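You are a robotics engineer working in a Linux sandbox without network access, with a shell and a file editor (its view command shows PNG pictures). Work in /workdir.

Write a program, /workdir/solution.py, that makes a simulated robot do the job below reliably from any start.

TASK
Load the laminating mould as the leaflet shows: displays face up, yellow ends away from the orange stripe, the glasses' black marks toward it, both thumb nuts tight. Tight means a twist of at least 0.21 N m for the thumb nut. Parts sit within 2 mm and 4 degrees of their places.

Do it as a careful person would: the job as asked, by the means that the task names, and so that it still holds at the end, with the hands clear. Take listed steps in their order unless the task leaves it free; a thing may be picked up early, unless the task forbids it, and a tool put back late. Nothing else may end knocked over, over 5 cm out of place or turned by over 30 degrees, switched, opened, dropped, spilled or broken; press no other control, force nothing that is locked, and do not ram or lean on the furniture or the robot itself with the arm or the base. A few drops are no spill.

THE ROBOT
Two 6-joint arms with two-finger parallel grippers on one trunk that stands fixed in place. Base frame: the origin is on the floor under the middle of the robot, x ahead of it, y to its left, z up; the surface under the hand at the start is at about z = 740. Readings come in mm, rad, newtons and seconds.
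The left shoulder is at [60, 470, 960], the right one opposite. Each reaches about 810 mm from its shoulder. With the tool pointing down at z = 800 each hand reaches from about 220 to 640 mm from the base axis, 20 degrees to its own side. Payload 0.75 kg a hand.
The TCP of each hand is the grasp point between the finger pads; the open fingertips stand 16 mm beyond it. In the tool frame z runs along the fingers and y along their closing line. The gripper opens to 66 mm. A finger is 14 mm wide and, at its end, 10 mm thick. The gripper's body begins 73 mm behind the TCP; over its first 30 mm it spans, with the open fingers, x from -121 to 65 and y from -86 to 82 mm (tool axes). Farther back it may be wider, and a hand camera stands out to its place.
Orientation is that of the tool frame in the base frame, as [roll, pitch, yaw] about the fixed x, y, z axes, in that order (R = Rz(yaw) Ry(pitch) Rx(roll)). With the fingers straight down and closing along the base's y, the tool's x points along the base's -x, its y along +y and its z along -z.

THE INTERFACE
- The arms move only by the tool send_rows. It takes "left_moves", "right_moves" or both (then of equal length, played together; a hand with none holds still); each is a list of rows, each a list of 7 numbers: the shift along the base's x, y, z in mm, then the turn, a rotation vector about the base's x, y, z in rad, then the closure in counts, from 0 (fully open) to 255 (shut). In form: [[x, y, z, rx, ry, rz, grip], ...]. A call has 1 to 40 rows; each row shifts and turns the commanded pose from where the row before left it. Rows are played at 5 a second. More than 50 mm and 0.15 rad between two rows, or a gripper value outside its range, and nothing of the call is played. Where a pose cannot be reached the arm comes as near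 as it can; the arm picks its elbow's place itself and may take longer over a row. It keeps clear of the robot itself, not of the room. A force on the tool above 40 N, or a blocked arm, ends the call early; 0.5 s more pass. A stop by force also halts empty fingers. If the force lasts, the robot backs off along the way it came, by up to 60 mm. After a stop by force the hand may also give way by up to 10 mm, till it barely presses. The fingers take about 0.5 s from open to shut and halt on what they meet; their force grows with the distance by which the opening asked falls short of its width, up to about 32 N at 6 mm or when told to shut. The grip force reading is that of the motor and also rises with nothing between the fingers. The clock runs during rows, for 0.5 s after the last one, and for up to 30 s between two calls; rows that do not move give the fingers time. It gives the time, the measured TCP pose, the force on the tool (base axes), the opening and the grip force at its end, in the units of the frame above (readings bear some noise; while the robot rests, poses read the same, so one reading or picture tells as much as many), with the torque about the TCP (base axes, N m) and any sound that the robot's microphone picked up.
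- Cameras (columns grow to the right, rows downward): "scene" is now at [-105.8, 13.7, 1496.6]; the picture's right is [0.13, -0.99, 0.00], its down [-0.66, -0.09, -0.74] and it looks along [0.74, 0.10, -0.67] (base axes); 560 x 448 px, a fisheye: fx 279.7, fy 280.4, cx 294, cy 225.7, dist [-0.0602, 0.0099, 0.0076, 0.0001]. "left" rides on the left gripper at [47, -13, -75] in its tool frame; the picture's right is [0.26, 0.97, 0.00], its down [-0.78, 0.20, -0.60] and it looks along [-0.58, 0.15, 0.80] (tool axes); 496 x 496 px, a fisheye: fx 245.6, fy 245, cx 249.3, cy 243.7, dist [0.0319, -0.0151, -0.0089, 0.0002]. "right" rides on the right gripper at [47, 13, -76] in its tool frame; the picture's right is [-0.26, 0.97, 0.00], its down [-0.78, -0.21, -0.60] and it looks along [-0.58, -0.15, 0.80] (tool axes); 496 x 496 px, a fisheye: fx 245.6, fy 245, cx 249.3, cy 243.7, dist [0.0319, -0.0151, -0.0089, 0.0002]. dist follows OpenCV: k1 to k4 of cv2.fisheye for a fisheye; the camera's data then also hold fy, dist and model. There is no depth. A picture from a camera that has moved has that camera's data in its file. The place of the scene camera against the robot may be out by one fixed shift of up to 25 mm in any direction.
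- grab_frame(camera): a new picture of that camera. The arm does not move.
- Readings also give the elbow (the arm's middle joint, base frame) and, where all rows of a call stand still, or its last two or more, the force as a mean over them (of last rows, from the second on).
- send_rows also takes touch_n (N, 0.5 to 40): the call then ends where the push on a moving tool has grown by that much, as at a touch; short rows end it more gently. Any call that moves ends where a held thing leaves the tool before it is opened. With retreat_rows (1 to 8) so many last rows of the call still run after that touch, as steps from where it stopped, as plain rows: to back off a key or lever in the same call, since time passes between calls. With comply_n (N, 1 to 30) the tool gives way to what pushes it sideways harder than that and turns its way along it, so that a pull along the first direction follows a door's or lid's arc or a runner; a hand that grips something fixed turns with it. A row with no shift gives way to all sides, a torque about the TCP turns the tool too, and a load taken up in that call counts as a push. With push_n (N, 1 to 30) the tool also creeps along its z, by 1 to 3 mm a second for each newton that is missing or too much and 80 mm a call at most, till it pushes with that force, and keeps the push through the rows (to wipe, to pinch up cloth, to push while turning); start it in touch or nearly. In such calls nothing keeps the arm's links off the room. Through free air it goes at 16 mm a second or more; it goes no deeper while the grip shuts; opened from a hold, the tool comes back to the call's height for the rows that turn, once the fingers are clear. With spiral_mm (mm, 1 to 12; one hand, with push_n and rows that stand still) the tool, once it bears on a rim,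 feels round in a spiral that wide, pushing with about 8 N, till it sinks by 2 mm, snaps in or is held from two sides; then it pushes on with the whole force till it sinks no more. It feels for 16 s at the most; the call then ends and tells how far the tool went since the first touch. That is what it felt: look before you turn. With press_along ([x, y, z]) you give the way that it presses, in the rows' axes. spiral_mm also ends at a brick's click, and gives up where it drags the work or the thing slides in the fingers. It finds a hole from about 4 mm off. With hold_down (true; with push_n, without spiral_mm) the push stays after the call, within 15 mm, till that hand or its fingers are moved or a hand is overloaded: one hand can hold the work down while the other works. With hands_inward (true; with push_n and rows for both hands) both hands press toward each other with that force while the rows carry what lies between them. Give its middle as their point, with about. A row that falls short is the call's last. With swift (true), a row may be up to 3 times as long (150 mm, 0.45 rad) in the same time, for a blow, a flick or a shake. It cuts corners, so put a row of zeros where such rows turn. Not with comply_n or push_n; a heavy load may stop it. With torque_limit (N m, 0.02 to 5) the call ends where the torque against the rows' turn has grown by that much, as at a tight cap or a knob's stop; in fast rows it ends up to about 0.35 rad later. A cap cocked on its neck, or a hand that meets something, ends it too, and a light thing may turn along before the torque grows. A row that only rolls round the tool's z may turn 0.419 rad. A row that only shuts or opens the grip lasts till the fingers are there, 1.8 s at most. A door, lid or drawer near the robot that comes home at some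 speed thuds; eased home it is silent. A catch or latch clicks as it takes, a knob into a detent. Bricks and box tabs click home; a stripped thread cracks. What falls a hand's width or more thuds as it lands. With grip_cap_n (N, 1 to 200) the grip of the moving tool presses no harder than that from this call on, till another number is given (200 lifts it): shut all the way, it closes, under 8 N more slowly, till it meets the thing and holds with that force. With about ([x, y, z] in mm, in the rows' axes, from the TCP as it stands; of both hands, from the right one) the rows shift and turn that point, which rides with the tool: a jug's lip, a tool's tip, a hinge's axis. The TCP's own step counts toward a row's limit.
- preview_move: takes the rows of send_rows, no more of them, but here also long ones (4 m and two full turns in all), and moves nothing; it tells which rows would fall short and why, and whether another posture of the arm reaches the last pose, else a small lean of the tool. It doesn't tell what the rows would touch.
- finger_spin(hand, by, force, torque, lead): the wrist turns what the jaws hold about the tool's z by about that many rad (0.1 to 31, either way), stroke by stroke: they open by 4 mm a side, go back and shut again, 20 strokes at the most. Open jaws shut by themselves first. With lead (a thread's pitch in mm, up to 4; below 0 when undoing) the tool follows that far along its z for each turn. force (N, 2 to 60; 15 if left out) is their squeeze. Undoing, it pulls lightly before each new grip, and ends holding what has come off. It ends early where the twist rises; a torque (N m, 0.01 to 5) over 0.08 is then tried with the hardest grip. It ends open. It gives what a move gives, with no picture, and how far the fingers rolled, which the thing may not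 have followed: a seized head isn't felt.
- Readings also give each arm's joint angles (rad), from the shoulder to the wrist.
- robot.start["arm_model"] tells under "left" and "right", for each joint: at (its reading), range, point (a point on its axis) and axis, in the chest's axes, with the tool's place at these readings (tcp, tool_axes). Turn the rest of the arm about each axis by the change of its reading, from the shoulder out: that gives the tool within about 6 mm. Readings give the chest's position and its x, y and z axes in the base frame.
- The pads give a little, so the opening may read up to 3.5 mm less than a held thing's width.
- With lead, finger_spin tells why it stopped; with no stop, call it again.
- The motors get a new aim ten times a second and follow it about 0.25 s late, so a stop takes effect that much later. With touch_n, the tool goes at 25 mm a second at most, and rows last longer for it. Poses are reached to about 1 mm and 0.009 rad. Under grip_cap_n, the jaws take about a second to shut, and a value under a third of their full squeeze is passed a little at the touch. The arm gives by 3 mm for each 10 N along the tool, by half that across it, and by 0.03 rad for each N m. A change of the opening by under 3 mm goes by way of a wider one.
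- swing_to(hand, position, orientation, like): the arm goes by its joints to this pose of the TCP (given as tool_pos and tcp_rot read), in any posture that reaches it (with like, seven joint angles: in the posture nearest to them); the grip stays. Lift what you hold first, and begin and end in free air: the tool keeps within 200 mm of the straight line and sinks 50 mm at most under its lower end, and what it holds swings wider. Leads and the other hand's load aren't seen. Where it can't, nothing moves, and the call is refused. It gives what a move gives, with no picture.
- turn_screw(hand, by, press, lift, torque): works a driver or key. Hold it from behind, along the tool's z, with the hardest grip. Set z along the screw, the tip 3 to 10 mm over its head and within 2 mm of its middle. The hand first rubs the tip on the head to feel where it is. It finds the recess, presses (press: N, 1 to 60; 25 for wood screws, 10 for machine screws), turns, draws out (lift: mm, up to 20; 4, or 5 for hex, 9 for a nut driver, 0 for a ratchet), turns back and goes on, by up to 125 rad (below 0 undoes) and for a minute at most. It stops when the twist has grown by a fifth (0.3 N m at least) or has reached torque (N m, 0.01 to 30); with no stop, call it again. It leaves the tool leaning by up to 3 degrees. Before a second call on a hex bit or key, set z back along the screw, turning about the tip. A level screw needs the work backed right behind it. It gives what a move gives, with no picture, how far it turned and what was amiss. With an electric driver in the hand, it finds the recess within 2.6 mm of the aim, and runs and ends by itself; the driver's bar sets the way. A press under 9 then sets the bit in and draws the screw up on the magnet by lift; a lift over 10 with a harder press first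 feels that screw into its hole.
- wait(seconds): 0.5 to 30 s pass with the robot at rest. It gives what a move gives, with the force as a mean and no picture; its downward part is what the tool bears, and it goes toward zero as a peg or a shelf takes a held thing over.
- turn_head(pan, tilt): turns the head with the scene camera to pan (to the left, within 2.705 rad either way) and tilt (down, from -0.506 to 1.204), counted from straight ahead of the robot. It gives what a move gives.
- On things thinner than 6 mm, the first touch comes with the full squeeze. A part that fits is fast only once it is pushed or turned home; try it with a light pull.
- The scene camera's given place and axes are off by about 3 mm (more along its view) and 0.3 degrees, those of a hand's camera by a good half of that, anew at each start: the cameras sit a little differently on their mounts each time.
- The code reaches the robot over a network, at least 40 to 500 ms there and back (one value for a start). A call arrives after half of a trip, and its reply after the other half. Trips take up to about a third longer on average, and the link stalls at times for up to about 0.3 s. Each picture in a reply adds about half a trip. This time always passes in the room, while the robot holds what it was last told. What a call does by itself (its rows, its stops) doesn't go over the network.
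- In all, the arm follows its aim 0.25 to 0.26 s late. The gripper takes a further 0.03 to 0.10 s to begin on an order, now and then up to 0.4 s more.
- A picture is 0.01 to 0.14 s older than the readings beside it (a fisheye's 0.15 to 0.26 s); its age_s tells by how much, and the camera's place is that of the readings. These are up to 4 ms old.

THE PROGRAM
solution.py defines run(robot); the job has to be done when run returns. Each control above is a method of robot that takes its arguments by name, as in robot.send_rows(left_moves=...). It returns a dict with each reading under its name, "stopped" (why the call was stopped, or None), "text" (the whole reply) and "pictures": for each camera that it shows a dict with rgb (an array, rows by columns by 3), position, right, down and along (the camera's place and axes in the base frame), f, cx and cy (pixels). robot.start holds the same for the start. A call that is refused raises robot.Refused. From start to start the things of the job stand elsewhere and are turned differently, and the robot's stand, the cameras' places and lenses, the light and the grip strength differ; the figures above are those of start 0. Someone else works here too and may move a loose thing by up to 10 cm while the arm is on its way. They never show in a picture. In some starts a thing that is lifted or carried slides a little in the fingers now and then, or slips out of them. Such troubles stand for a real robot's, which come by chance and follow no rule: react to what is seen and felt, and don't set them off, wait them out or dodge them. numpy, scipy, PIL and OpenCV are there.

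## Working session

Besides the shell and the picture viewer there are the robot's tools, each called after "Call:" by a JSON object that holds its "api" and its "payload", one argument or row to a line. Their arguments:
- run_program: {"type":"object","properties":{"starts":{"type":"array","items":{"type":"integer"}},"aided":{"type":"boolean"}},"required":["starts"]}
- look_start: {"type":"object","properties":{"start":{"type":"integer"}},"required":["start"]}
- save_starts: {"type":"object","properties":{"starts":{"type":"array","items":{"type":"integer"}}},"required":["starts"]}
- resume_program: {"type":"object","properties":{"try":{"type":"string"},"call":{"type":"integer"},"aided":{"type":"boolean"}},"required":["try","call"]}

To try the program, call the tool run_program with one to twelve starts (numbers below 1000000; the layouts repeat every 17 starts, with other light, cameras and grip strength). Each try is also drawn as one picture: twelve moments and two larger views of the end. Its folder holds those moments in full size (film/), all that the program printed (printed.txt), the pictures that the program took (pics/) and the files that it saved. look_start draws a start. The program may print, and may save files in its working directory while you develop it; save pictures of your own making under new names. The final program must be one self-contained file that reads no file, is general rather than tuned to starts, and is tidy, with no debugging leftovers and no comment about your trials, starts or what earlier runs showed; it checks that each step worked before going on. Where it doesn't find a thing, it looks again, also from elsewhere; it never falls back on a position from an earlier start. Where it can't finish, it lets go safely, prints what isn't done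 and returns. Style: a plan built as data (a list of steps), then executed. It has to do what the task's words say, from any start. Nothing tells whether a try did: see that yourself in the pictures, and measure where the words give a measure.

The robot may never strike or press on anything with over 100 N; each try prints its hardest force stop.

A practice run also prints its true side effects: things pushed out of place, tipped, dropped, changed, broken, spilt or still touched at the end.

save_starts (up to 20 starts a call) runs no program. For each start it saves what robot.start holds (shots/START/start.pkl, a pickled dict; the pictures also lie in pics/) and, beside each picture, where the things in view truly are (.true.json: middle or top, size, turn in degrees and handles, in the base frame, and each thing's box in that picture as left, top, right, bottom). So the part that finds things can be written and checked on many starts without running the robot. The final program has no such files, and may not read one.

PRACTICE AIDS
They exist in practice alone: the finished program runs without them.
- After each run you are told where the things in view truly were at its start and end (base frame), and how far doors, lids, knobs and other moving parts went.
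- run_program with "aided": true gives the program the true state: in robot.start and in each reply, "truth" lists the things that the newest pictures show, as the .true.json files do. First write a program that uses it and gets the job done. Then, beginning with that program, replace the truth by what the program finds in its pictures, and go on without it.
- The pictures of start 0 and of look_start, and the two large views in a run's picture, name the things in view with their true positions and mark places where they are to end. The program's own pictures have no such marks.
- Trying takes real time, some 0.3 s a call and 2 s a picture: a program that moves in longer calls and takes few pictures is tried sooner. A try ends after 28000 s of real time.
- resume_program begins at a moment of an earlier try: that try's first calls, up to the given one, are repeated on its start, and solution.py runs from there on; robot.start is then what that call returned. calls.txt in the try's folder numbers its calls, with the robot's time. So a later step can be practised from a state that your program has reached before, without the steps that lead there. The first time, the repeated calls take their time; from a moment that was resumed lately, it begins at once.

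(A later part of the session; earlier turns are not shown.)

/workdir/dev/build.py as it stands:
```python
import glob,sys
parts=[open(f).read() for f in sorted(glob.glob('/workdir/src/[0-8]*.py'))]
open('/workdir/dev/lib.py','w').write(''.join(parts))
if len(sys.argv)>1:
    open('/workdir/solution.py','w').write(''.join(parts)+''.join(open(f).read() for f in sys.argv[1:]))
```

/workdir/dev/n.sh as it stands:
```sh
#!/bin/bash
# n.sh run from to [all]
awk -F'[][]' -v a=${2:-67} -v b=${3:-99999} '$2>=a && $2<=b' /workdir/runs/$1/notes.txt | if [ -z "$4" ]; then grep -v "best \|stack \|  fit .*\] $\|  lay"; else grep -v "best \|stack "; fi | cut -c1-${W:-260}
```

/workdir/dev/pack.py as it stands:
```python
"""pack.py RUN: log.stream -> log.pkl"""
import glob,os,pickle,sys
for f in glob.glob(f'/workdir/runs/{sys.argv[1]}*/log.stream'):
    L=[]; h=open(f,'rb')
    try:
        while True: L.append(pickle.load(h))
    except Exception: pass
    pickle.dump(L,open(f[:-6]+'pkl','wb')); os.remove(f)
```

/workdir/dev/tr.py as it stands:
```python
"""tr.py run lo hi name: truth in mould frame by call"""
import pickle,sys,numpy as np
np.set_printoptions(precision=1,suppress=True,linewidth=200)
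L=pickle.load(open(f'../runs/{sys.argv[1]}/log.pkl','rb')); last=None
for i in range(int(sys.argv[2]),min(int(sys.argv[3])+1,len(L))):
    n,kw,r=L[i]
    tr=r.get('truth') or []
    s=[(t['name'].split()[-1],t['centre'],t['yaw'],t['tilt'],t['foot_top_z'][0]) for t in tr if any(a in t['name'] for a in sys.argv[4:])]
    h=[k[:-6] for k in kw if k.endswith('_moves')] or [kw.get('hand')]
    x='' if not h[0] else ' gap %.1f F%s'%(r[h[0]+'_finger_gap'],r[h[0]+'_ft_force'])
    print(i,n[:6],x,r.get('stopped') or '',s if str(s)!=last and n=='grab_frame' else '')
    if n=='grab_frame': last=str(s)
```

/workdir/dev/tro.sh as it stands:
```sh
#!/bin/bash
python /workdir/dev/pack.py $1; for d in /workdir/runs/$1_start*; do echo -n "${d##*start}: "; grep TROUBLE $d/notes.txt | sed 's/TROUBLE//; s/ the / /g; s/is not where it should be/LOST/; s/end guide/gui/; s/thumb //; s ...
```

```bash
cd /workdir/dev; W=125 ./n.sh 029_start3 205 278 | grep -v settled| cut -c1-125; python tr.py 029_start3 209 260 nut | cut -c1-150 | grep -E "\[\(|left the" | sed 's/\.0//g'; W=125 ./n.sh 029_start8 150 196 | grep -v settled| cut -c1-125; python tr.py 029_start8 150 196 nut | cut -c1-150 | grep -E "\[\(|left the" | sed 's/\.0//g'
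```

```text
[207] MOVE nut(490,-213,-0.1)R* 0.0/2.2 l-0.87 p-2,-4,9 >(314,-15,0)
[211] down 0 [ 0.16  0.35 -0.7   0.17  0.02  0.38] [-0.9, 0.5, -0.3]
[212] closed 27.20 12.50 [-0.33 -0.23 -0.71  0.2  -0.01  0.26]
[214] in hand 27.20 [ 1.58  1.97 -0.56 -2.48  0.55 -0.  ] 0.00
[214] MOVE nut(492,-211,28.0)RH 0.0/2.2 l-0.91 r0.01 p-4,-7,9 >(343,0,0)
[215] !! send_rows stopped in row 4 (right hand): the held thing left the tool; the commanded pose is now the measured one []
[215] TROUBLE the thumb nut is not where it should be
[221] on top [0.64 0.26 0.47] [ 505.64 -234.12  739.99]
[227] way up 0:0.85 2:0.58
[227] MOVE nut(505,-234,-0.1)R 0.0/2.3 l-0.87 p-3,-3,9 >(335,-4,0)
[229] MOVE nut(504,-234,-0.2)R* 0.0/2.3 l-0.87 p-1,5,9 >(339,2,0)
[234] down 0 [-0.22 -0.5  -0.42  0.13  0.2   0.13] [-1.6, -0.7, -0.3]
[235] closed 27.40 13.10 [-0.22 -0.5  -0.42  0.13  0.2   0.13]
[236] !! send_rows stopped in row 7 (right hand): the held thing left the tool; the commanded pose is now the measured one []
[236] TROUBLE the thumb nut is not where it should be
[240]   fit mould share 0.49 sup 25 cost 3.72 [ 2.85 -1.72  0.15 -0.08 -0.07  0.05] BAD
[242]   fit mould share 0.40 sup 18 cost 0.91 [ 1.29 -0.08 -0.58 -0.04 -0.03  0.  ] BAD
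[242] on top [0.61 0.29 0.44] [ 502.06 -229.8   739.97]
[248] way up 0:0.86 2:0.56
[248] MOVE nut(502,-229,-0.0)R 0.0/2.3 l-0.87 p-2,-4,9 >(329,-19,0)
[250] MOVE nut(502,-229,-0.1)R* 0.0/2.3 l-0.87 p-4,2,9 >(337,7,0)
[254] down 0 [-1.21  0.12  0.79 -0.08 -0.02 -0.03] [0.5, 0.5, -0.1]
[255] closed 27.10 12.50 [-1.82  0.5   0.55 -0.17 -0.1   0.27]
[257] in hand 27.10 [ 0.62 -0.57 -1.29  0.44  0.78 -0.05] 0.00
[257] MOVE nut(505,-230,26.9)RH 0.0/2.3 l-0.89 p-5,3,10 >(375,-7,0)
[258] !! send_rows stopped in row 32 (right hand): the held thing left the tool; the commanded pose is now the measured one [
[258] TROUBLE the thumb nut is not where it should be
[264] on top [0.21 0.38 0.18] [300.71 -61.3  738.98]
[266]   fit mould share 0.37 sup 98 cost 1.62 [ 1.61  0.96  1.06  0.01  0.   -0.04] BAD
[270] on top [0.22 0.51 0.23] [300.03 -65.63 738.94]
[276] way up 0:0.17 1:0.60 2:0.17
[276] MOVE nut(298,-65,-0.2)R 0.0/2.2 p-2,0,10 >(285,-106,-1)
[278] MOVE nut(298,-65,-0.2)R* 0.0/2.2 p-2,0,10 >(285,-72,-1)
209 grab_f   [('nut', [489, -213, 748], -97, 0, 740), ('nut', [365, 55, 797], 153, 0, 789)]
214 grab_f   [('nut', [491, -210, 777], -83, 3, 768), ('nut', [365, 55, 797], 153, 0, 789)]
215 send_r  gap 12.5 F[1.7, -0.7, -0.1] stopped in row 4 (right hand): the held thing left the tool; the commanded pose is now the measured one 
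219 grab_f   [('nut', [504, -232, 748], 40, 0, 740), ('nut', [365, 55, 797], 153, 0, 789)]
236 send_r  gap 2.4 F[-0.6, -1, 1] stopped in row 7 (right hand): the held thing left the tool; the commanded pose is now the measured one 
240 grab_f   [('nut', [501, -228, 748], 42, 0, 740), ('nut', [365, 55, 797], 153, 0, 789)]
257 grab_f   [('nut', [504, -228, 776], 49, 0, 768), ('nut', [365, 55, 797], 153, 0, 789)]
258 send_r  gap 11.7 F[4.5, 3.8, -2.8] stopped in row 32 (right hand): the held thing left the tool; the commanded pose is now the measured one 
[150] down 0 [ 0.17  0.38 -0.93  0.04  0.19 -0.21] [-1.8, 0.3, 0.0]
[151] closed 27.30 13.70 [-0.68 -0.07 -0.93  0.17 -0.05  0.1 ]
[153] in hand 27.30 [ 2.46  1.7  -2.7  -0.41  1.72 -0.05] 0.00
[153] MOVE nut(518,-271,25.5)RH 0.0/2.0 l-0.90 p-7,-4,11 >(518,-267,0)
[155]   fit sheet rest share 0.72 sup 18 cost 7.92 [-1.98  1.27 -1.9  -0.01 -0.17  0.01] BAD
[157] lowered 1.50 [-1.29  0.59 -0.04 -0.16  0.07  0.12] 1.42 -0.00 [-2.7, 0.6, 1.4]
[160] MOVE nut(517,-267,-0.2)R 0.0/0.1 p0,0,6 =(368,-193,49)
[162]   fit thumb nut share 0.00 sup 0 cost 0.00 [0. 0. 0. 0. 0. 0.] BAD
[162]   fit thumb nut share 0.00 sup 0 cost 0.00 [0. 0. 0. 0. 0. 0.] BAD
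[164]   fit thumb nut share 0.00 sup 0 cost 0.00 [0. 0. 0. 0. 0. 0.] BAD
[164]   fit thumb nut share 0.00 sup 0 cost 0.00 [0. 0. 0. 0. 0. 0.] BAD
[166]   fit thumb nut share 0.00 sup 0 cost 0.00 [0. 0. 0. 0. 0. 0.] BAD
[166]   fit thumb nut share 0.00 sup 0 cost 0.00 [0. 0. 0. 0. 0. 0.] BAD
[166] TROUBLE the thumb nut is not where it should be
[171] on top [0.   0.22 0.  ] [ 569.83 -209.03  739.  ]
[177] on top [0.56 0.32 0.44] [ 418.57 -277.38  739.99]
[177]   fit thumb nut share 0.56 sup 37 cost 4.37 [-3.14 -0.19 -4.44 -0.04  0.02  0.18] BAD
[183] way up 0:0.83 1:0.23 2:0.56
[183] MOVE nut(417,-277,-0.0)R 0.0/2.1 l-0.87 p1,-5,9 >(423,-298,0)
[185] MOVE nut(417,-277,-0.1)R* 0.0/2.1 l-0.87 p1,-5,9 >(421,-274,0)
[189] down 0 [ 0.17 -0.73 -0.1  -0.17  0.06 -0.3 ] [0.6, -0.8, -0.7]
[190] closed 0.00 8.30 [ 0.12 -1.49  0.12  0.1   0.02 -0.04]
[193] TROUBLE the fingers missed the thumb nut
[193] MOVE nut(417,-277,-0.2)R 0.0/2.1 l-0.87 p1,-5,9 >(423,-286,0)
[195]   fit thumb nut share 0.84 sup 212 cost 45.36 [-7.86 26.15 -3.05  0.87 -0.45  4.58] BAD
[195] MOVE nut(400,-257,-2.2)R* 0.5/2.5 l-0.87 p4,-2,9 >(447,-235,0)
153 grab_f   [('nut', [517, -274, 775], 83, 1, 767), ('nut', [379, -282, 748], 67, 0, 740)]
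155 grab_f   [('nut', [517, -272, 762], 86, 1, 754), ('nut', [379, -282, 748], 67, 0, 740)]
157 grab_f   [('nut', [516, -271, 751], 86, 1, 742), ('nut', [379, -282, 748], 67, 0, 740)]
160 grab_f   [('nut', [516, -270, 748], 86, 0, 740), ('nut', [379, -282, 748], 67, 0, 740)]
162 grab_f   [('nut', [417, -279, 748], 84, 0, 740), ('nut', [379, -282, 748], 67, 0, 740)]
195 grab_f   [('nut', [402, -261, 748], 89, 0, 740), ('nut', [379, -282, 748], 67, 0, 740)]
```

```bash
cd /workdir/dev; python build.py rec.py; cp -r ../src ../cache/src_030
```

```text
(no output)
```

Call:
{"api": "run_program", "payload": {
  "starts": [83,84,85,86,87,88,89,90,91,92],
  "aided": true
}}

```text
start 83: the program ran to its end; ended at 1857 s after 577 calls; force stops 0; side effects: none; picture: runs/030_start83/film.png
truly, at the start (base frame, mm): laminating mould middle [371.0, 37.0, 766.0], turned -95.0 degrees; end guide middle [446.0, -258.0, 751.0], turned -152.0 degrees; end guide middle [325.0, -144.0, 751.0], turned 22.0 degrees; end guide middle [533.0, -280.0, 751.0], turned 84.0 degrees; end guide middle [507.0, -148.0, 751.0], turned -102.0 degrees; silicone pad middle [544.0, 401.0, 753.0], turned 104.0 degrees; silicone pad middle [555.0, 320.0, 755.0], turned 88.0 degrees; bare display middle [605.0, -27.0, 753.0], turned 52.0 degrees; bare display middle [657.0, 162.0, 747.0], turned 2.0 degrees; cover glass middle [639.0, 315.0, 750.0], turned -10.0 degrees; cover glass middle [583.0, 4.0, 752.0], turned -25.0 degrees; press plate middle [382.0, 336.0, 759.0], turned -94.0 degrees; thumb nut middle [421.0, -159.0, 748.0], turned -125.0 degrees; thumb nut middle [652.0, -144.0, 748.0], turned -175.0 degrees; sheet rest middle [585.0, 176.0, 745.0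], turned -90.0 degrees; battery cell middle [345.0, -405.0, 743.0], turned -84.0 degrees
truly, at the end (base frame, mm): laminating mould middle [370.0, 38.0, 766.0], turned -94.0 degrees; end guide middle [310.0, 90.0, 765.0], turned 86.0 degrees; end guide middle [303.0, -6.0, 765.0], turned 86.0 degrees; end guide middle [430.0, -15.0, 765.0], turned -94.0 degrees; end guide middle [437.0, 81.0, 765.0], turned -94.0 degrees; press plate middle [371.0, 37.0, 790.0], turned 86.0 degrees; thumb nut middle [363.0, -66.0, 789.0], turned -69.0 degrees; thumb nut middle [377.0, 141.0, 789.0], turned 35.0 degrees; battery cell middle [345.0, -470.0, 743.0], turned -90.0 degrees; earpiece middle [425.0, -470.0, 743.0], turned -96.0 degrees; battery cell middle [345.0, -405.0, 743.0], turned -84.0 degrees; main board middle [435.0, -405.0, 743.0], turned -90.0 degrees; wide camera middle [505.0, -415.0, 744.0], turned -90.0 degrees; parts rest middle [585.0, -600.0, 745.0], turned -90.0 degrees; zoom camera middle [505.0, -365.0, 744.0], turned -90.0 degrees

start 84: the program ran to its end; ended at 1651 s after 546 calls; force stops 0; side effects: none; picture: runs/030_start84/film.png
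truly, at the start (base frame, mm): laminating mould middle [380.0, 25.0, 766.0], turned -90.0 degrees; end guide middle [301.0, -177.0, 751.0], turned 169.0 degrees; end guide middle [443.0, -147.0, 751.0], turned 22.0 degrees; end guide middle [589.0, -216.0, 751.0], turned 75.0 degrees; end guide middle [507.0, -272.0, 751.0], turned 117.0 degrees; silicone pad middle [609.0, 433.0, 745.0], turned 90.0 degrees; silicone pad middle [547.0, 72.0, 755.0], turned -21.0 degrees; bare display middle [627.0, -35.0, 752.0], turned -174.0 degrees; bare display middle [636.0, 186.0, 750.0], turned 118.0 degrees; cover glass middle [562.0, 147.0, 753.0], turned -178.0 degrees; cover glass middle [632.0, 110.0, 752.0], turned -106.0 degrees; press plate middle [386.0, 325.0, 759.0], turned 108.0 degrees; thumb nut middle [651.0, -225.0, 748.0], turned -133.0 degrees; thumb nut middle [440.0, -209.0, 748.0], turned -83.0 degrees; battery cell middle [345.0, -405.0, 743.0], turned -84.0 degrees; main board middle [435.0, -405.0, 743.0], turned -90.0 degrees
truly, at the end (base frame, mm): laminating mould middle [378.0, 26.0, 766.0], turned -89.0 degrees; end guide middle [316.0, -23.0, 765.0], turned 91.0 degrees; end guide middle [443.0, -21.0, 765.0], turned -89.0 degrees; end guide middle [314.0, 73.0, 765.0], turned 91.0 degrees; end guide middle [441.0, 75.0, 765.0], turned -89.0 degrees; press plate middle [379.0, 26.0, 790.0], turned -89.0 degrees; thumb nut middle [377.0, 130.0, 789.0], turned 136.0 degrees; thumb nut middle [380.0, -78.0, 789.0], turned 147.0 degrees; battery cell middle [345.0, -470.0, 743.0], turned -90.0 degrees; earpiece middle [425.0, -470.0, 743.0], turned -96.0 degrees; battery cell middle [345.0, -405.0, 743.0], turned -84.0 degrees; main board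 middle [435.0, -405.0, 743.0], turned -90.0 degrees; front camera middle [505.0, -470.0, 743.0], turned -90.0 degrees; wide camera middle [505.0, -415.0, 744.0], turned -90.0 degrees; parts rest middle [585.0, -600.0, 745.0], turned -90.0 degrees; zoom camera middle [505.0, -365.0, 744.0], turned -90.0 degrees

start 85: the program ran to its end; ended at 1803 s after 586 calls; force stops 0; side effects: none; picture: runs/030_start85/film.png
truly, at the start (base frame, mm): laminating mould middle [376.0, -47.0, 766.0], turned -79.0 degrees; end guide middle [288.0, -279.0, 751.0], turned -94.0 degrees; end guide middle [416.0, -260.0, 751.0], turned -114.0 degrees; end guide middle [576.0, -377.0, 751.0], turned -120.0 degrees; end guide middle [499.0, -323.0, 751.0], turned -90.0 degrees; silicone pad middle [604.0, 303.0, 751.0], turned -115.0 degrees; silicone pad middle [612.0, 212.0, 752.0], turned -115.0 degrees; bare display middle [563.0, 95.0, 752.0], turned -92.0 degrees; bare display middle [581.0, -25.0, 752.0], turned -74.0 degrees; cover glass middle [651.0, -118.0, 747.0], turned 155.0 degrees; cover glass middle [600.0, -134.0, 753.0], turned 36.0 degrees; press plate middle [400.0, 230.0, 759.0], turned 80.0 degrees; thumb nut middle [424.0, -377.0, 748.0], turned 51.0 degrees; thumb nut middle [559.0, -283.0, 748.0], turned -41.0 degrees; main board middle [435.0, -505.0, 743.0], turned -90.0 degrees; battery cell middle [345.0, -505.0, 743.0], turned -84.0 degrees
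truly, at the end (base frame, mm): laminating mould middle [377.0, -47.0, 766.0], turned -79.0 degrees; end guide middle [324.0, -106.0, 765.0], turned 101.0 degrees; end guide middle [305.0, -12.0, 765.0], turned 101.0 degrees; end guide middle [430.0, 12.0, 765.0], turned -79.0 degrees; end guide middle [448.0, -82.0, 765.0], turned -79.0 degrees; press plate middle [377.0, -46.0, 790.0], turned -79.0 degrees; thumb nut middle [396.0, -149.0, 789.0], turned 161.0 degrees; thumb nut middle [357.0, 55.0, 789.0], turned 0.0 degrees; battery cell middle [345.0, -570.0, 743.0], turned -90.0 degrees; battery cell middle [345.0, -505.0, 743.0], turned -84.0 degrees; main board middle [435.0, -505.0, 743.0], turned -90.0 degrees; copper shield lid middle [585.0, -642.0, 753.0], turned -90.0 degrees; parts rest middle [585.0, -700.0, 745.0], turned -90.0 degrees

start 86: the program ran to its end; ended at 1545 s after 554 calls; force stops 0; side effects: none; picture: runs/030_start86/film.png
truly, at the start (base frame, mm): laminating mould middle [376.0, 135.0, 766.0], turned -90.0 degrees; end guide middle [367.0, -129.0, 751.0], turned 163.0 degrees; end guide middle [309.0, -55.0, 751.0], turned -164.0 degrees; end guide middle [606.0, -86.0, 751.0], turned -44.0 degrees; end guide middle [524.0, -125.0, 751.0], turned -67.0 degrees; silicone pad middle [537.0, 432.0, 753.0], turned 161.0 degrees; silicone pad middle [587.0, 86.0, 752.0], turned 63.0 degrees; bare display middle [661.0, 383.0, 741.0], turned -176.0 degrees; bare display middle [533.0, 211.0, 754.0], turned -27.0 degrees; cover glass middle [634.0, 354.0, 749.0], turned -68.0 degrees; cover glass middle [551.0, 183.0, 752.0], turned 81.0 degrees; press plate middle [381.0, 405.0, 759.0], turned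 -82.0 degrees; thumb nut middle [627.0, -163.0, 748.0], turned 90.0 degrees; thumb nut middle [431.0, -72.0, 748.0], turned -176.0 degrees; battery cell middle [345.0, -305.0, 743.0], turned -84.0 degrees; sheet rest middle [563.0, 250.0, 745.0], turned -90.0 degrees
truly, at the end (base frame, mm): laminating mould middle [375.0, 135.0, 766.0], turned -89.0 degrees; end guide middle [312.0, 87.0, 765.0], turned 91.0 degrees; end guide middle [311.0, 183.0, 765.0], turned 90.0 degrees; end guide middle [438.0, 184.0, 765.0], turned -90.0 degrees; end guide middle [439.0, 88.0, 765.0], turned -89.0 degrees; press plate middle [375.0, 135.0, 791.0], turned 91.0 degrees; thumb nut middle [374.0, 239.0, 790.0], turned 73.0 degrees; thumb nut middle [376.0, 31.0, 789.0], turned -15.0 degrees; battery cell middle [345.0, -370.0, 743.0], turned -90.0 degrees; earpiece middle [425.0, -370.0, 743.0], turned -96.0 degrees; battery cell middle [345.0, -305.0, 743.0], turned -84.0 degrees; front camera middle [505.0, -370.0, 743.0], turned -90.0 degrees; parts rest middle [585.0, -500.0, 745.0], turned -90.0 degrees; main board middle [435.0, -305.0, 743.0], turned -90.0 degrees

start 87: the program ran to its end; ended at 1563 s after 569 calls; force stops 0; side effects: none; picture: runs/030_start87/film.png
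truly, at the start (base frame, mm): laminating mould middle [364.0, 21.0, 766.0], turned -93.0 degrees; end guide middle [422.0, -205.0, 751.0], turned -1.0 degrees; end guide middle [317.0, -197.0, 751.0], turned 159.0 degrees; end guide middle [563.0, -282.0, 751.0], turned 143.0 degrees; end guide middle [392.0, -288.0, 751.0], turned -147.0 degrees; silicone pad middle [526.0, 388.0, 753.0], turned 87.0 degrees; silicone pad middle [648.0, 302.0, 749.0], turned 153.0 degrees; bare display middle [525.0, 31.0, 752.0], turned 165.0 degrees; bare display middle [615.0, 4.0, 752.0], turned -36.0 degrees; cover glass middle [545.0, 285.0, 752.0], turned -77.0 degrees; cover glass middle [590.0, -83.0, 752.0], turned 88.0 degrees; press plate middle [328.0, 329.0, 759.0], turned -92.0 degrees; thumb nut middle [481.0, -153.0, 748.0], turned 51.0 degrees; thumb nut middle [621.0, -151.0, 748.0], turned 45.0 degrees; sheet rest middle [563.0, 150.0, 745.0], turned -90.0 degrees; battery cell middle [345.0, -405.0, 743.0], turned -84.0 degrees
truly, at the end (base frame, mm): laminating mould middle [363.0, 21.0, 766.0], turned -93.0 degrees; end guide middle [424.0, -31.0, 765.0], turned -93.0 degrees; end guide middle [297.0, -23.0, 765.0], turned 86.0 degrees; end guide middle [429.0, 65.0, 765.0], turned -93.0 degrees; end guide middle [302.0, 73.0, 765.0], turned 87.0 degrees; press plate middle [362.0, 22.0, 790.0], turned 87.0 degrees; thumb nut middle [357.0, -83.0, 789.0], turned -92.0 degrees; thumb nut middle [369.0, 125.0, 789.0], turned -63.0 degrees; battery cell middle [345.0, -470.0, 743.0], turned -90.0 degrees; earpiece middle [425.0, -470.0, 743.0], turned -96.0 degrees; battery cell middle [345.0, -405.0, 743.0], turned -84.0 degrees; main board middle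 [435.0, -405.0, 743.0], turned -90.0 degrees; wide camera middle [505.0, -415.0, 744.0], turned -90.0 degrees; parts rest middle [585.0, -600.0, 745.0], turned -90.0 degrees; zoom camera middle [505.0, -365.0, 744.0], turned -90.0 degrees

start 88: the program ran to its end; ended at 2987 s after 750 calls; force stops 0; side effects: wm guide on the floor; picture: runs/030_start88/film.png
truly, at the start (base frame, mm): laminating mould middle [357.0, 159.0, 766.0], turned -85.0 degrees; end guide middle [335.0, -58.0, 751.0], turned 91.0 degrees; end guide middle [353.0, -213.0, 751.0], turned 153.0 degrees; end guide middle [503.0, -117.0, 751.0], turned 151.0 degrees; end guide middle [658.0, -86.0, 751.0], turned -125.0 degrees; silicone pad middle [555.0, 492.0, 750.0], turned 63.0 degrees; silicone pad middle [633.0, 364.0, 750.0], turned -112.0 degrees; bare display middle [557.0, 87.0, 754.0], turned -77.0 degrees; bare display middle [623.0, 244.0, 750.0], turned 121.0 degrees; cover glass middle [618.0, 196.0, 752.0], turned 171.0 degrees; cover glass middle [563.0, 108.0, 752.0], turned -26.0 degrees; press plate middle [375.0, 438.0, 759.0], turned -75.0 degrees; thumb nut middle [489.0, -213.0, 748.0], turned -97.0 degrees; thumb nut middle [435.0, -46.0, 748.0], turned -46.0 degrees; sheet rest middle [557.0, 234.0, 745.0], turned -90.0 degrees; battery cell middle [345.0, -305.0, 743.0], turned -84.0 degrees
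truly, at the end (base frame, mm): laminating mould middle [357.0, 159.0, 766.0], turned -85.0 degrees; end guide middle [297.0, 106.0, 765.0], turned 94.0 degrees; end guide middle [416.0, 212.0, 765.0], turned -85.0 degrees; end guide middle [424.0, 116.0, 765.0], turned -85.0 degrees; silicone pad middle [556.0, 492.0, 750.0], turned 63.0 degrees; silicone pad middle [574.0, 365.0, 753.0], turned -114.0 degrees; bare display middle [557.0, 87.0, 754.0], turned -77.0 degrees; bare display middle [623.0, 244.0, 750.0], turned 121.0 degrees; cover glass middle [619.0, 196.0, 752.0], turned 171.0 degrees; cover glass middle [563.0, 109.0, 752.0], turned -26.0 degrees; press plate middle [375.0, 438.0, 759.0], turned -75.0 degrees; thumb nut middle [489.0, -213.0, 748.0], turned -97.0 degrees; thumb nut middle [435.0, -46.0, 748.0], turned -46.0 degrees; battery cell middle [345.0, -370.0, 743.0], turned -90.0 degrees; earpiece middle [425.0, -370.0, 743.0], turned -96.0 degrees; battery cell middle [345.0, -305.0, 743.0], turned -84.0 degrees
Stopped: the end guide is not where it should be. Not done: set the end guides on their pins, arms inward; lay a pad in each bay; lay the displays on the pads, yellow ends away from the stripe; lay the glasses on the displays, black marks toward the stripe; set the press plate over the studs; set a thumb nut on each stud; tighten both thumb nuts

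start 89: the program ran to its end; ended at 2189 s after 696 calls; force stops 0; side effects: none; picture: runs/030_start89/film.png
truly, at the start (base frame, mm): laminating mould middle [364.0, 34.0, 766.0], turned -86.0 degrees; end guide middle [326.0, -245.0, 751.0], turned 162.0 degrees; end guide middle [443.0, -170.0, 751.0], turned 74.0 degrees; end guide middle [405.0, -305.0, 751.0], turned 179.0 degrees; end guide middle [520.0, -191.0, 751.0], turned 100.0 degrees; silicone pad middle [513.0, 130.0, 753.0], turned 6.0 degrees; silicone pad middle [640.0, 290.0, 749.0], turned 23.0 degrees; bare display middle [565.0, 238.0, 752.0], turned 64.0 degrees; bare display middle [593.0, 58.0, 752.0], turned 143.0 degrees; cover glass middle [616.0, 268.0, 756.0], turned 44.0 degrees; cover glass middle [585.0, -21.0, 753.0], turned 65.0 degrees; press plate middle [341.0, 336.0, 759.0], turned -94.0 degrees; thumb nut middle [629.0, -263.0, 748.0], turned 134.0 degrees; thumb nut middle [609.0, -153.0, 748.0], turned -178.0 degrees; sheet rest middle [555.0, 173.0, 745.0], turned -93.0 degrees; battery cell middle [345.0, -405.0, 743.0], turned -84.0 degrees
truly, at the end (base frame, mm): laminating mould middle [364.0, 34.0, 766.0], turned -86.0 degrees; end guide middle [424.0, 86.0, 765.0], turned -86.0 degrees; end guide middle [297.0, 77.0, 765.0], turned 94.0 degrees; end guide middle [304.0, -18.0, 765.0], turned 94.0 degrees; end guide middle [430.0, -10.0, 765.0], turned -86.0 degrees; press plate middle [365.0, 35.0, 790.0], turned -86.0 degrees; thumb nut middle [371.0, -70.0, 789.0], turned -50.0 degrees; thumb nut middle [356.0, 138.0, 789.0], turned -20.0 degrees; battery cell middle [345.0, -470.0, 743.0], turned -90.0 degrees; earpiece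 middle [425.0, -470.0, 743.0], turned -96.0 degrees; battery cell middle [345.0, -405.0, 743.0], turned -84.0 degrees; main board middle [435.0, -405.0, 743.0], turned -90.0 degrees; front camera middle [505.0, -470.0, 743.0], turned -90.0 degrees; wide camera middle [505.0, -415.0, 744.0], turned -90.0 degrees; parts rest middle [585.0, -600.0, 745.0], turned -90.0 degrees; zoom camera middle [505.0, -365.0, 744.0], turned -90.0 degrees

start 90: the program ran to its end; ended at 1990 s after 648 calls; force stops 0; side effects: none; picture: runs/030_start90/film.png
truly, at the start (base frame, mm): laminating mould middle [374.0, -105.0, 766.0], turned -99.0 degrees; end guide middle [332.0, -345.0, 751.0], turned -169.0 degrees; end guide middle [322.0, -416.0, 751.0], turned -3.0 degrees; end guide middle [464.0, -419.0, 751.0], turned 93.0 degrees; end guide middle [492.0, -323.0, 751.0], turned 149.0 degrees; silicone pad middle [595.0, 247.0, 752.0], turned -83.0 degrees; silicone pad middle [605.0, 161.0, 752.0], turned -95.0 degrees; bare display middle [605.0, -216.0, 752.0], turned 79.0 degrees; bare display middle [562.0, -97.0, 754.0], turned -179.0 degrees; cover glass middle [625.0, -156.0, 755.0], turned 35.0 degrees; cover glass middle [627.0, -115.0, 752.0], turned 55.0 degrees; press plate middle [423.0, 167.0, 759.0], turned -94.0 degrees; thumb nut middle [316.0, -285.0, 748.0], turned 136.0 degrees; thumb nut middle [619.0, -320.0, 748.0], turned -135.0 degrees; zoom camera middle [505.0, -465.0, 744.0], turned -90.0 degrees; main board middle [435.0, -505.0, 743.0], turned -90.0 degrees
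truly, at the end (base frame, mm): laminating mould middle [374.0, -105.0, 766.0], turned -99.0 degrees; end guide middle [303.0, -142.0, 765.0], turned 81.0 degrees; end guide middle [319.0, -47.0, 765.0], turned 81.0 degrees; end guide middle [429.0, -163.0, 765.0], turned -99.0 degrees; end guide middle [444.0, -68.0, 765.0], turned -99.0 degrees; bare display middle [365.0, -152.0, 769.0], turned -99.0 degrees; cover glass middle [365.0, -152.0, 770.0], turned -99.0 degrees; press plate middle [373.0, -106.0, 790.0], turned -99.0 degrees; thumb nut middle [357.0, -208.0, 789.0], turned 119.0 degrees; thumb nut middle [391.0, -2.0, 789.0], turned 74.0 degrees; battery cell middle [345.0, -570.0, 743.0], turned -90.0 degrees; battery cell middle [345.0, -505.0, 743.0], turned -84.0 degrees; earpiece middle [425.0, -570.0, 743.0], turned -96.0 degrees; main board middle [435.0, -505.0, 743.0], turned -90.0 degrees; copper shield lid middle [585.0, -642.0, 753.0], turned -90.0 degrees; parts rest middle [585.0, -700.0, 745.0], turned -90.0 degrees

start 91: the program ran to its end; ended at 1825 s after 577 calls; force stops 0; side effects: none; picture: runs/030_start91/film.png
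truly, at the start (base frame, mm): laminating mould middle [361.0, -8.0, 766.0], turned -90.0 degrees; end guide middle [298.0, -225.0, 751.0], turned -55.0 degrees; end guide middle [396.0, -185.0, 751.0], turned 171.0 degrees; end guide middle [415.0, -303.0, 751.0], turned -118.0 degrees; end guide middle [307.0, -341.0, 751.0], turned -43.0 degrees; silicone pad middle [621.0, 365.0, 750.0], turned 119.0 degrees; silicone pad middle [591.0, 70.0, 753.0], turned 60.0 degrees; bare display middle [663.0, 138.0, 741.0], turned -164.0 degrees; bare display middle [574.0, -8.0, 752.0], turned -139.0 degrees; cover glass middle [555.0, 157.0, 752.0], turned -86.0 degrees; cover glass middle [652.0, -72.0, 743.0], turned 9.0 degrees; press plate middle [409.0, 281.0, 759.0], turned -88.0 degrees; thumb nut middle [541.0, -365.0, 748.0], turned -166.0 degrees; thumb nut middle [524.0, -238.0, 748.0], turned 104.0 degrees; sheet rest middle [563.0, 100.0, 745.0], turned -90.0 degrees; battery cell middle [345.0, -455.0, 743.0], turned -84.0 degrees
truly, at the end (base frame, mm): laminating mould middle [360.0, -7.0, 766.0], turned -89.0 degrees; end guide middle [297.0, -56.0, 765.0], turned 91.0 degrees; end guide middle [423.0, 41.0, 765.0], turned -89.0 degrees; end guide middle [424.0, -54.0, 765.0], turned -89.0 degrees; end guide middle [296.0, 39.0, 765.0], turned 90.0 degrees; press plate middle [360.0, -6.0, 790.0], turned -89.0 degrees; thumb nut middle [361.0, -111.0, 789.0], turned -92.0 degrees; thumb nut middle [359.0, 97.0, 789.0], turned -42.0 degrees; battery cell middle [345.0, -520.0, 743.0], turned -90.0 degrees; battery cell middle [345.0, -455.0, 743.0], turned -84.0 degrees; earpiece middle [425.0, -520.0, 743.0], turned -96.0 degrees; main board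 middle [435.0, -455.0, 743.0], turned -90.0 degrees; wide camera middle [505.0, -465.0, 744.0], turned -90.0 degrees; zoom camera middle [505.0, -415.0, 744.0], turned -90.0 degrees; parts rest middle [585.0, -650.0, 745.0], turned -90.0 degrees

start 92: the program ran to its end; ended at 1904 s after 674 calls; force stops 0; side effects: none; picture: runs/030_start92/film.png
truly, at the start (base frame, mm): laminating mould middle [390.0, 7.0, 766.0], turned -91.0 degrees; end guide middle [293.0, -204.0, 751.0], turned -85.0 degrees; end guide middle [702.0, -166.0, 751.0], turned -172.0 degrees; end guide middle [474.0, -275.0, 751.0], turned 1.0 degrees; end guide middle [368.0, -305.0, 751.0], turned 111.0 degrees; silicone pad middle [568.0, 398.0, 749.0], turned 124.0 degrees; silicone pad middle [592.0, 298.0, 753.0], turned -169.0 degrees; bare display middle [667.0, 109.0, 741.0], turned 179.0 degrees; bare display middle [564.0, 9.0, 754.0], turned -21.0 degrees; cover glass middle [547.0, 283.0, 754.0], turned -134.0 degrees; cover glass middle [544.0, -39.0, 752.0], turned 0.0 degrees; press plate middle [342.0, 270.0, 759.0], turned -84.0 degrees; thumb nut middle [590.0, -235.0, 748.0], turned -46.0 degrees; thumb nut middle [528.0, -223.0, 748.0], turned -90.0 degrees; sheet rest middle [552.0, 127.0, 745.0], turned -90.0 degrees; battery cell middle [345.0, -405.0, 743.0], turned -84.0 degrees
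truly, at the end (base frame, mm): laminating mould middle [390.0, 6.0, 766.0], turned -91.0 degrees; end guide middle [326.0, -41.0, 765.0], turned 89.0 degrees; end guide middle [454.0, 54.0, 765.0], turned -91.0 degrees; end guide middle [453.0, -42.0, 765.0], turned -91.0 degrees; end guide middle [327.0, 55.0, 765.0], turned 90.0 degrees; press plate middle [391.0, 7.0, 790.0], turned 89.0 degrees; thumb nut middle [391.0, 110.0, 789.0], turned -17.0 degrees; thumb nut middle [389.0, -98.0, 789.0], turned 63.0 degrees; battery cell middle [345.0, -470.0, 743.0], turned -90.0 degrees; earpiece middle [425.0, -470.0, 743.0], turned -96.0 degrees; battery cell middle [345.0, -405.0, 743.0], turned -84.0 degrees; main board middle [435.0, -405.0, 743.0], turned -90.0 degrees; wide camera middle [505.0, -415.0, 744.0], turned -90.0 degrees; parts rest middle [585.0, -600.0, 745.0], turned -90.0 degrees; zoom camera middle [505.0, -365.0, 744.0], turned -90.0 degrees
```

```bash
cd /workdir/dev && ./tro.sh 030 2>&1 | tail -80
```

```text
83: 
84: [218] display LOST;

85: 
86: [190] pad LOST;

87: [241] display LOST;

88: [90] gui unseated;[96] gui LOST;[144] one gui is not to be found;4x[250] gui LOST;6x[391] miss gui;[699] gui LOST;[730] miss gui;[748] gui LOST;

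89: 2x[268] display LOST;[408] miss glass;

90: 2x[219] display LOST;2x[277] glass LOST;[302] miss glass;

91: [202] pad unseated;

92: [173] glass LOST;[397] nut LOST;
```

```bash
cd /workdir/dev && cat n.sh; cat tr.py | head -50; wc -l ../src/*
```

```text
#!/bin/bash
# n.sh run from to [all]
awk -F'[][]' -v a=${2:-67} -v b=${3:-99999} '$2>=a && $2<=b' /workdir/runs/$1/notes.txt | if [ -z "$4" ]; then grep -v "best \|stack \|  fit .*\] $\|  lay"; else grep -v "best \|stack "; fi | cut -c1-${W:-260}
"""tr.py run lo hi name: truth in mould frame by call"""
import pickle,sys,numpy as np
np.set_printoptions(precision=1,suppress=True,linewidth=200)
L=pickle.load(open(f'../runs/{sys.argv[1]}/log.pkl','rb')); last=None
for i in range(int(sys.argv[2]),min(int(sys.argv[3])+1,len(L))):
    n,kw,r=L[i]
    tr=r.get('truth') or []
    s=[(t['name'].split()[-1],t['centre'],t['yaw'],t['tilt'],t['foot_top_z'][0]) for t in tr if any(a in t['name'] for a in sys.argv[4:])]
    h=[k[:-6] for k in kw if k.endswith('_moves')] or [kw.get('hand')]
    x='' if not h[0] else ' gap %.1f F%s'%(r[h[0]+'_finger_gap'],r[h[0]+'_ft_force'])
    print(i,n[:6],x,r.get('stopped') or '',s if str(s)!=last and n=='grab_frame' else '')
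    if n=='grab_frame': last=str(s)
   110 ../src/10_math.py
   126 ../src/20_solids.py
   144 ../src/25_parts.py
   104 ../src/30_view.py
    43 ../src/32_fingers.py
   151 ../src/35_fit.py
    58 ../src/37_find.py
    71 ../src/40_linkage.py
   121 ../src/45_belief.py
   225 ../src/50_arm.py
   109 ../src/55_ground.py
   186 ../src/60_bench.py
   201 ../src/62_guess.py
    74 ../src/65_stock.py
   140 ../src/70_holds.py
   132 ../src/72_routes.py
   127 ../src/74_shoves.py
   335 ../src/80_handling.py
   181 ../src/85_job.py
  2638 total
```

```bash
cd /workdir/dev && W=170 ./n.sh 030_start88 55 150
```

```text
[65]   fit glass share 0.67 sup 58 cost 4.10 [-0.02  0.35  2.9  -0.3   0.51 -0.23] BAD
[65] MOVE gui(327,-59,0.1)L 0.1/0.3 l-0.15 p6,0,9 =(283,200,14)
[67] MOVE gui(328,-59,0.2)L* 0.1/0.3 l-0.15 p6,0,9 =(283,200,14)
[72] settled 0.86
[73] down 0 [-0.44  0.37 -1.34  0.07 -0.16 -0.27] [-1.1, 2.5, 0.2]
[74] closed 13.10 20.30 [-0.27  0.68 -1.34 -0.02 -0.11 -0.22]
[76] in hand 13.10 [-1.29  1.26 -1.67  2.31  0.56  0.43] 2.66
[76] MOVE gui(329,-56,24.5)LH 0.0/0.2 l-0.16 r-0.04 p8,0,10 =(283,200,14)
[80] settled 1.32
[82] lowered 10 [ 0.17 -1.03  1.94  0.22 -0.06 -0.29] 1.25 2.06 [-1.4, 1.2, 11.7]
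[86] seat end guide [-1.64 -5.99 -1.5   0.91 -0.45  0.05] [ 6.25 -0.88]
[88]   fit end guide share 0.40 sup 168 cost 1.72 [-0.9   0.15  0.65  0.25 -0.2   0.05] BAD
[88]   fit end guide share 0.47 sup 342 cost 18.95 [-14.75 -15.06   3.28  -3.32  -3.63   0.11] BAD
[88] seat end guide [-1.64 -5.97 -1.56  0.9  -0.44  0.05] [ 6.23 -0.95]
[90] seat end guide [ -6.92 -21.64  -1.2   -8.23   6.59  -0.42] [23.54  3.94]
[90] TROUBLE the end guide is not seated
[90] MOVE gui(261,205,13.0)L 0.0/0.0 p0,0,8 =(284,200,14)
[92]   fit end guide share 0.37 sup 158 cost 7.08 [-0.91 -1.31 -0.18 -0.12 -3.78 -0.01] BAD
[92]   fit end guide share 0.47 sup 289 cost 2.67 [-3.57 -0.5  -3.59  2.04 -6.22 -0.01] BAD
[94]   fit end guide share 0.45 sup 251 cost 15.00 [ -1.08  -0.91   9.33   0.9  -15.23  -3.69] BAD
[94]   fit end guide share 0.45 sup 262 cost 11.06 [ -0.57  -1.16  10.35  -0.17 -18.04  -3.52] BAD
[96]   fit end guide share 0.34 sup 202 cost 2.80 [ 3.   -2.55  5.86  3.12 -4.39 -4.89] BAD
[96]   fit end guide share 0.48 sup 253 cost 4.67 [ 8.2  -5.03  9.52 -3.43  2.89 -5.57] BAD
[96] TROUBLE the end guide is not where it should be
[100] on top [0.42 0.28 0.22 0.43 0.46] [287.76 215.27 763.2 ]
[106] on top [0.44 0.47 0.32 0.36 0.49] [287.21 107.25 763.35]
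[114]   fit mould share 0.60 sup 42 cost 0.36 [-0.15 -0.21  0.19 -0.07 -0.03  0.06] BAD
[127]   fit mould share 0.42 sup 45 cost 0.07 [-0.01  0.2   0.16 -0.03  0.01 -0.03] BAD
[144] on top [0.36 0.26 0.31 0.   0.36] [272.63  45.2  737.15]
[144] TROUBLE one end guide is not to be found
[144] MOVE gui(350,-221,-0.1)R 0.1/0.6 l0.30 p-6,0,10 =(291,104,14)
[146] MOVE gui(350,-221,-0.1)R* 0.1/0.6 l0.30 p-6,0,10 =(291,104,14)
[149] settled 0.50
[150] down 0 [-0.55 -0.25  0.23 -0.16  0.02  0.01] [-0.9, -0.9, -0.4]
```

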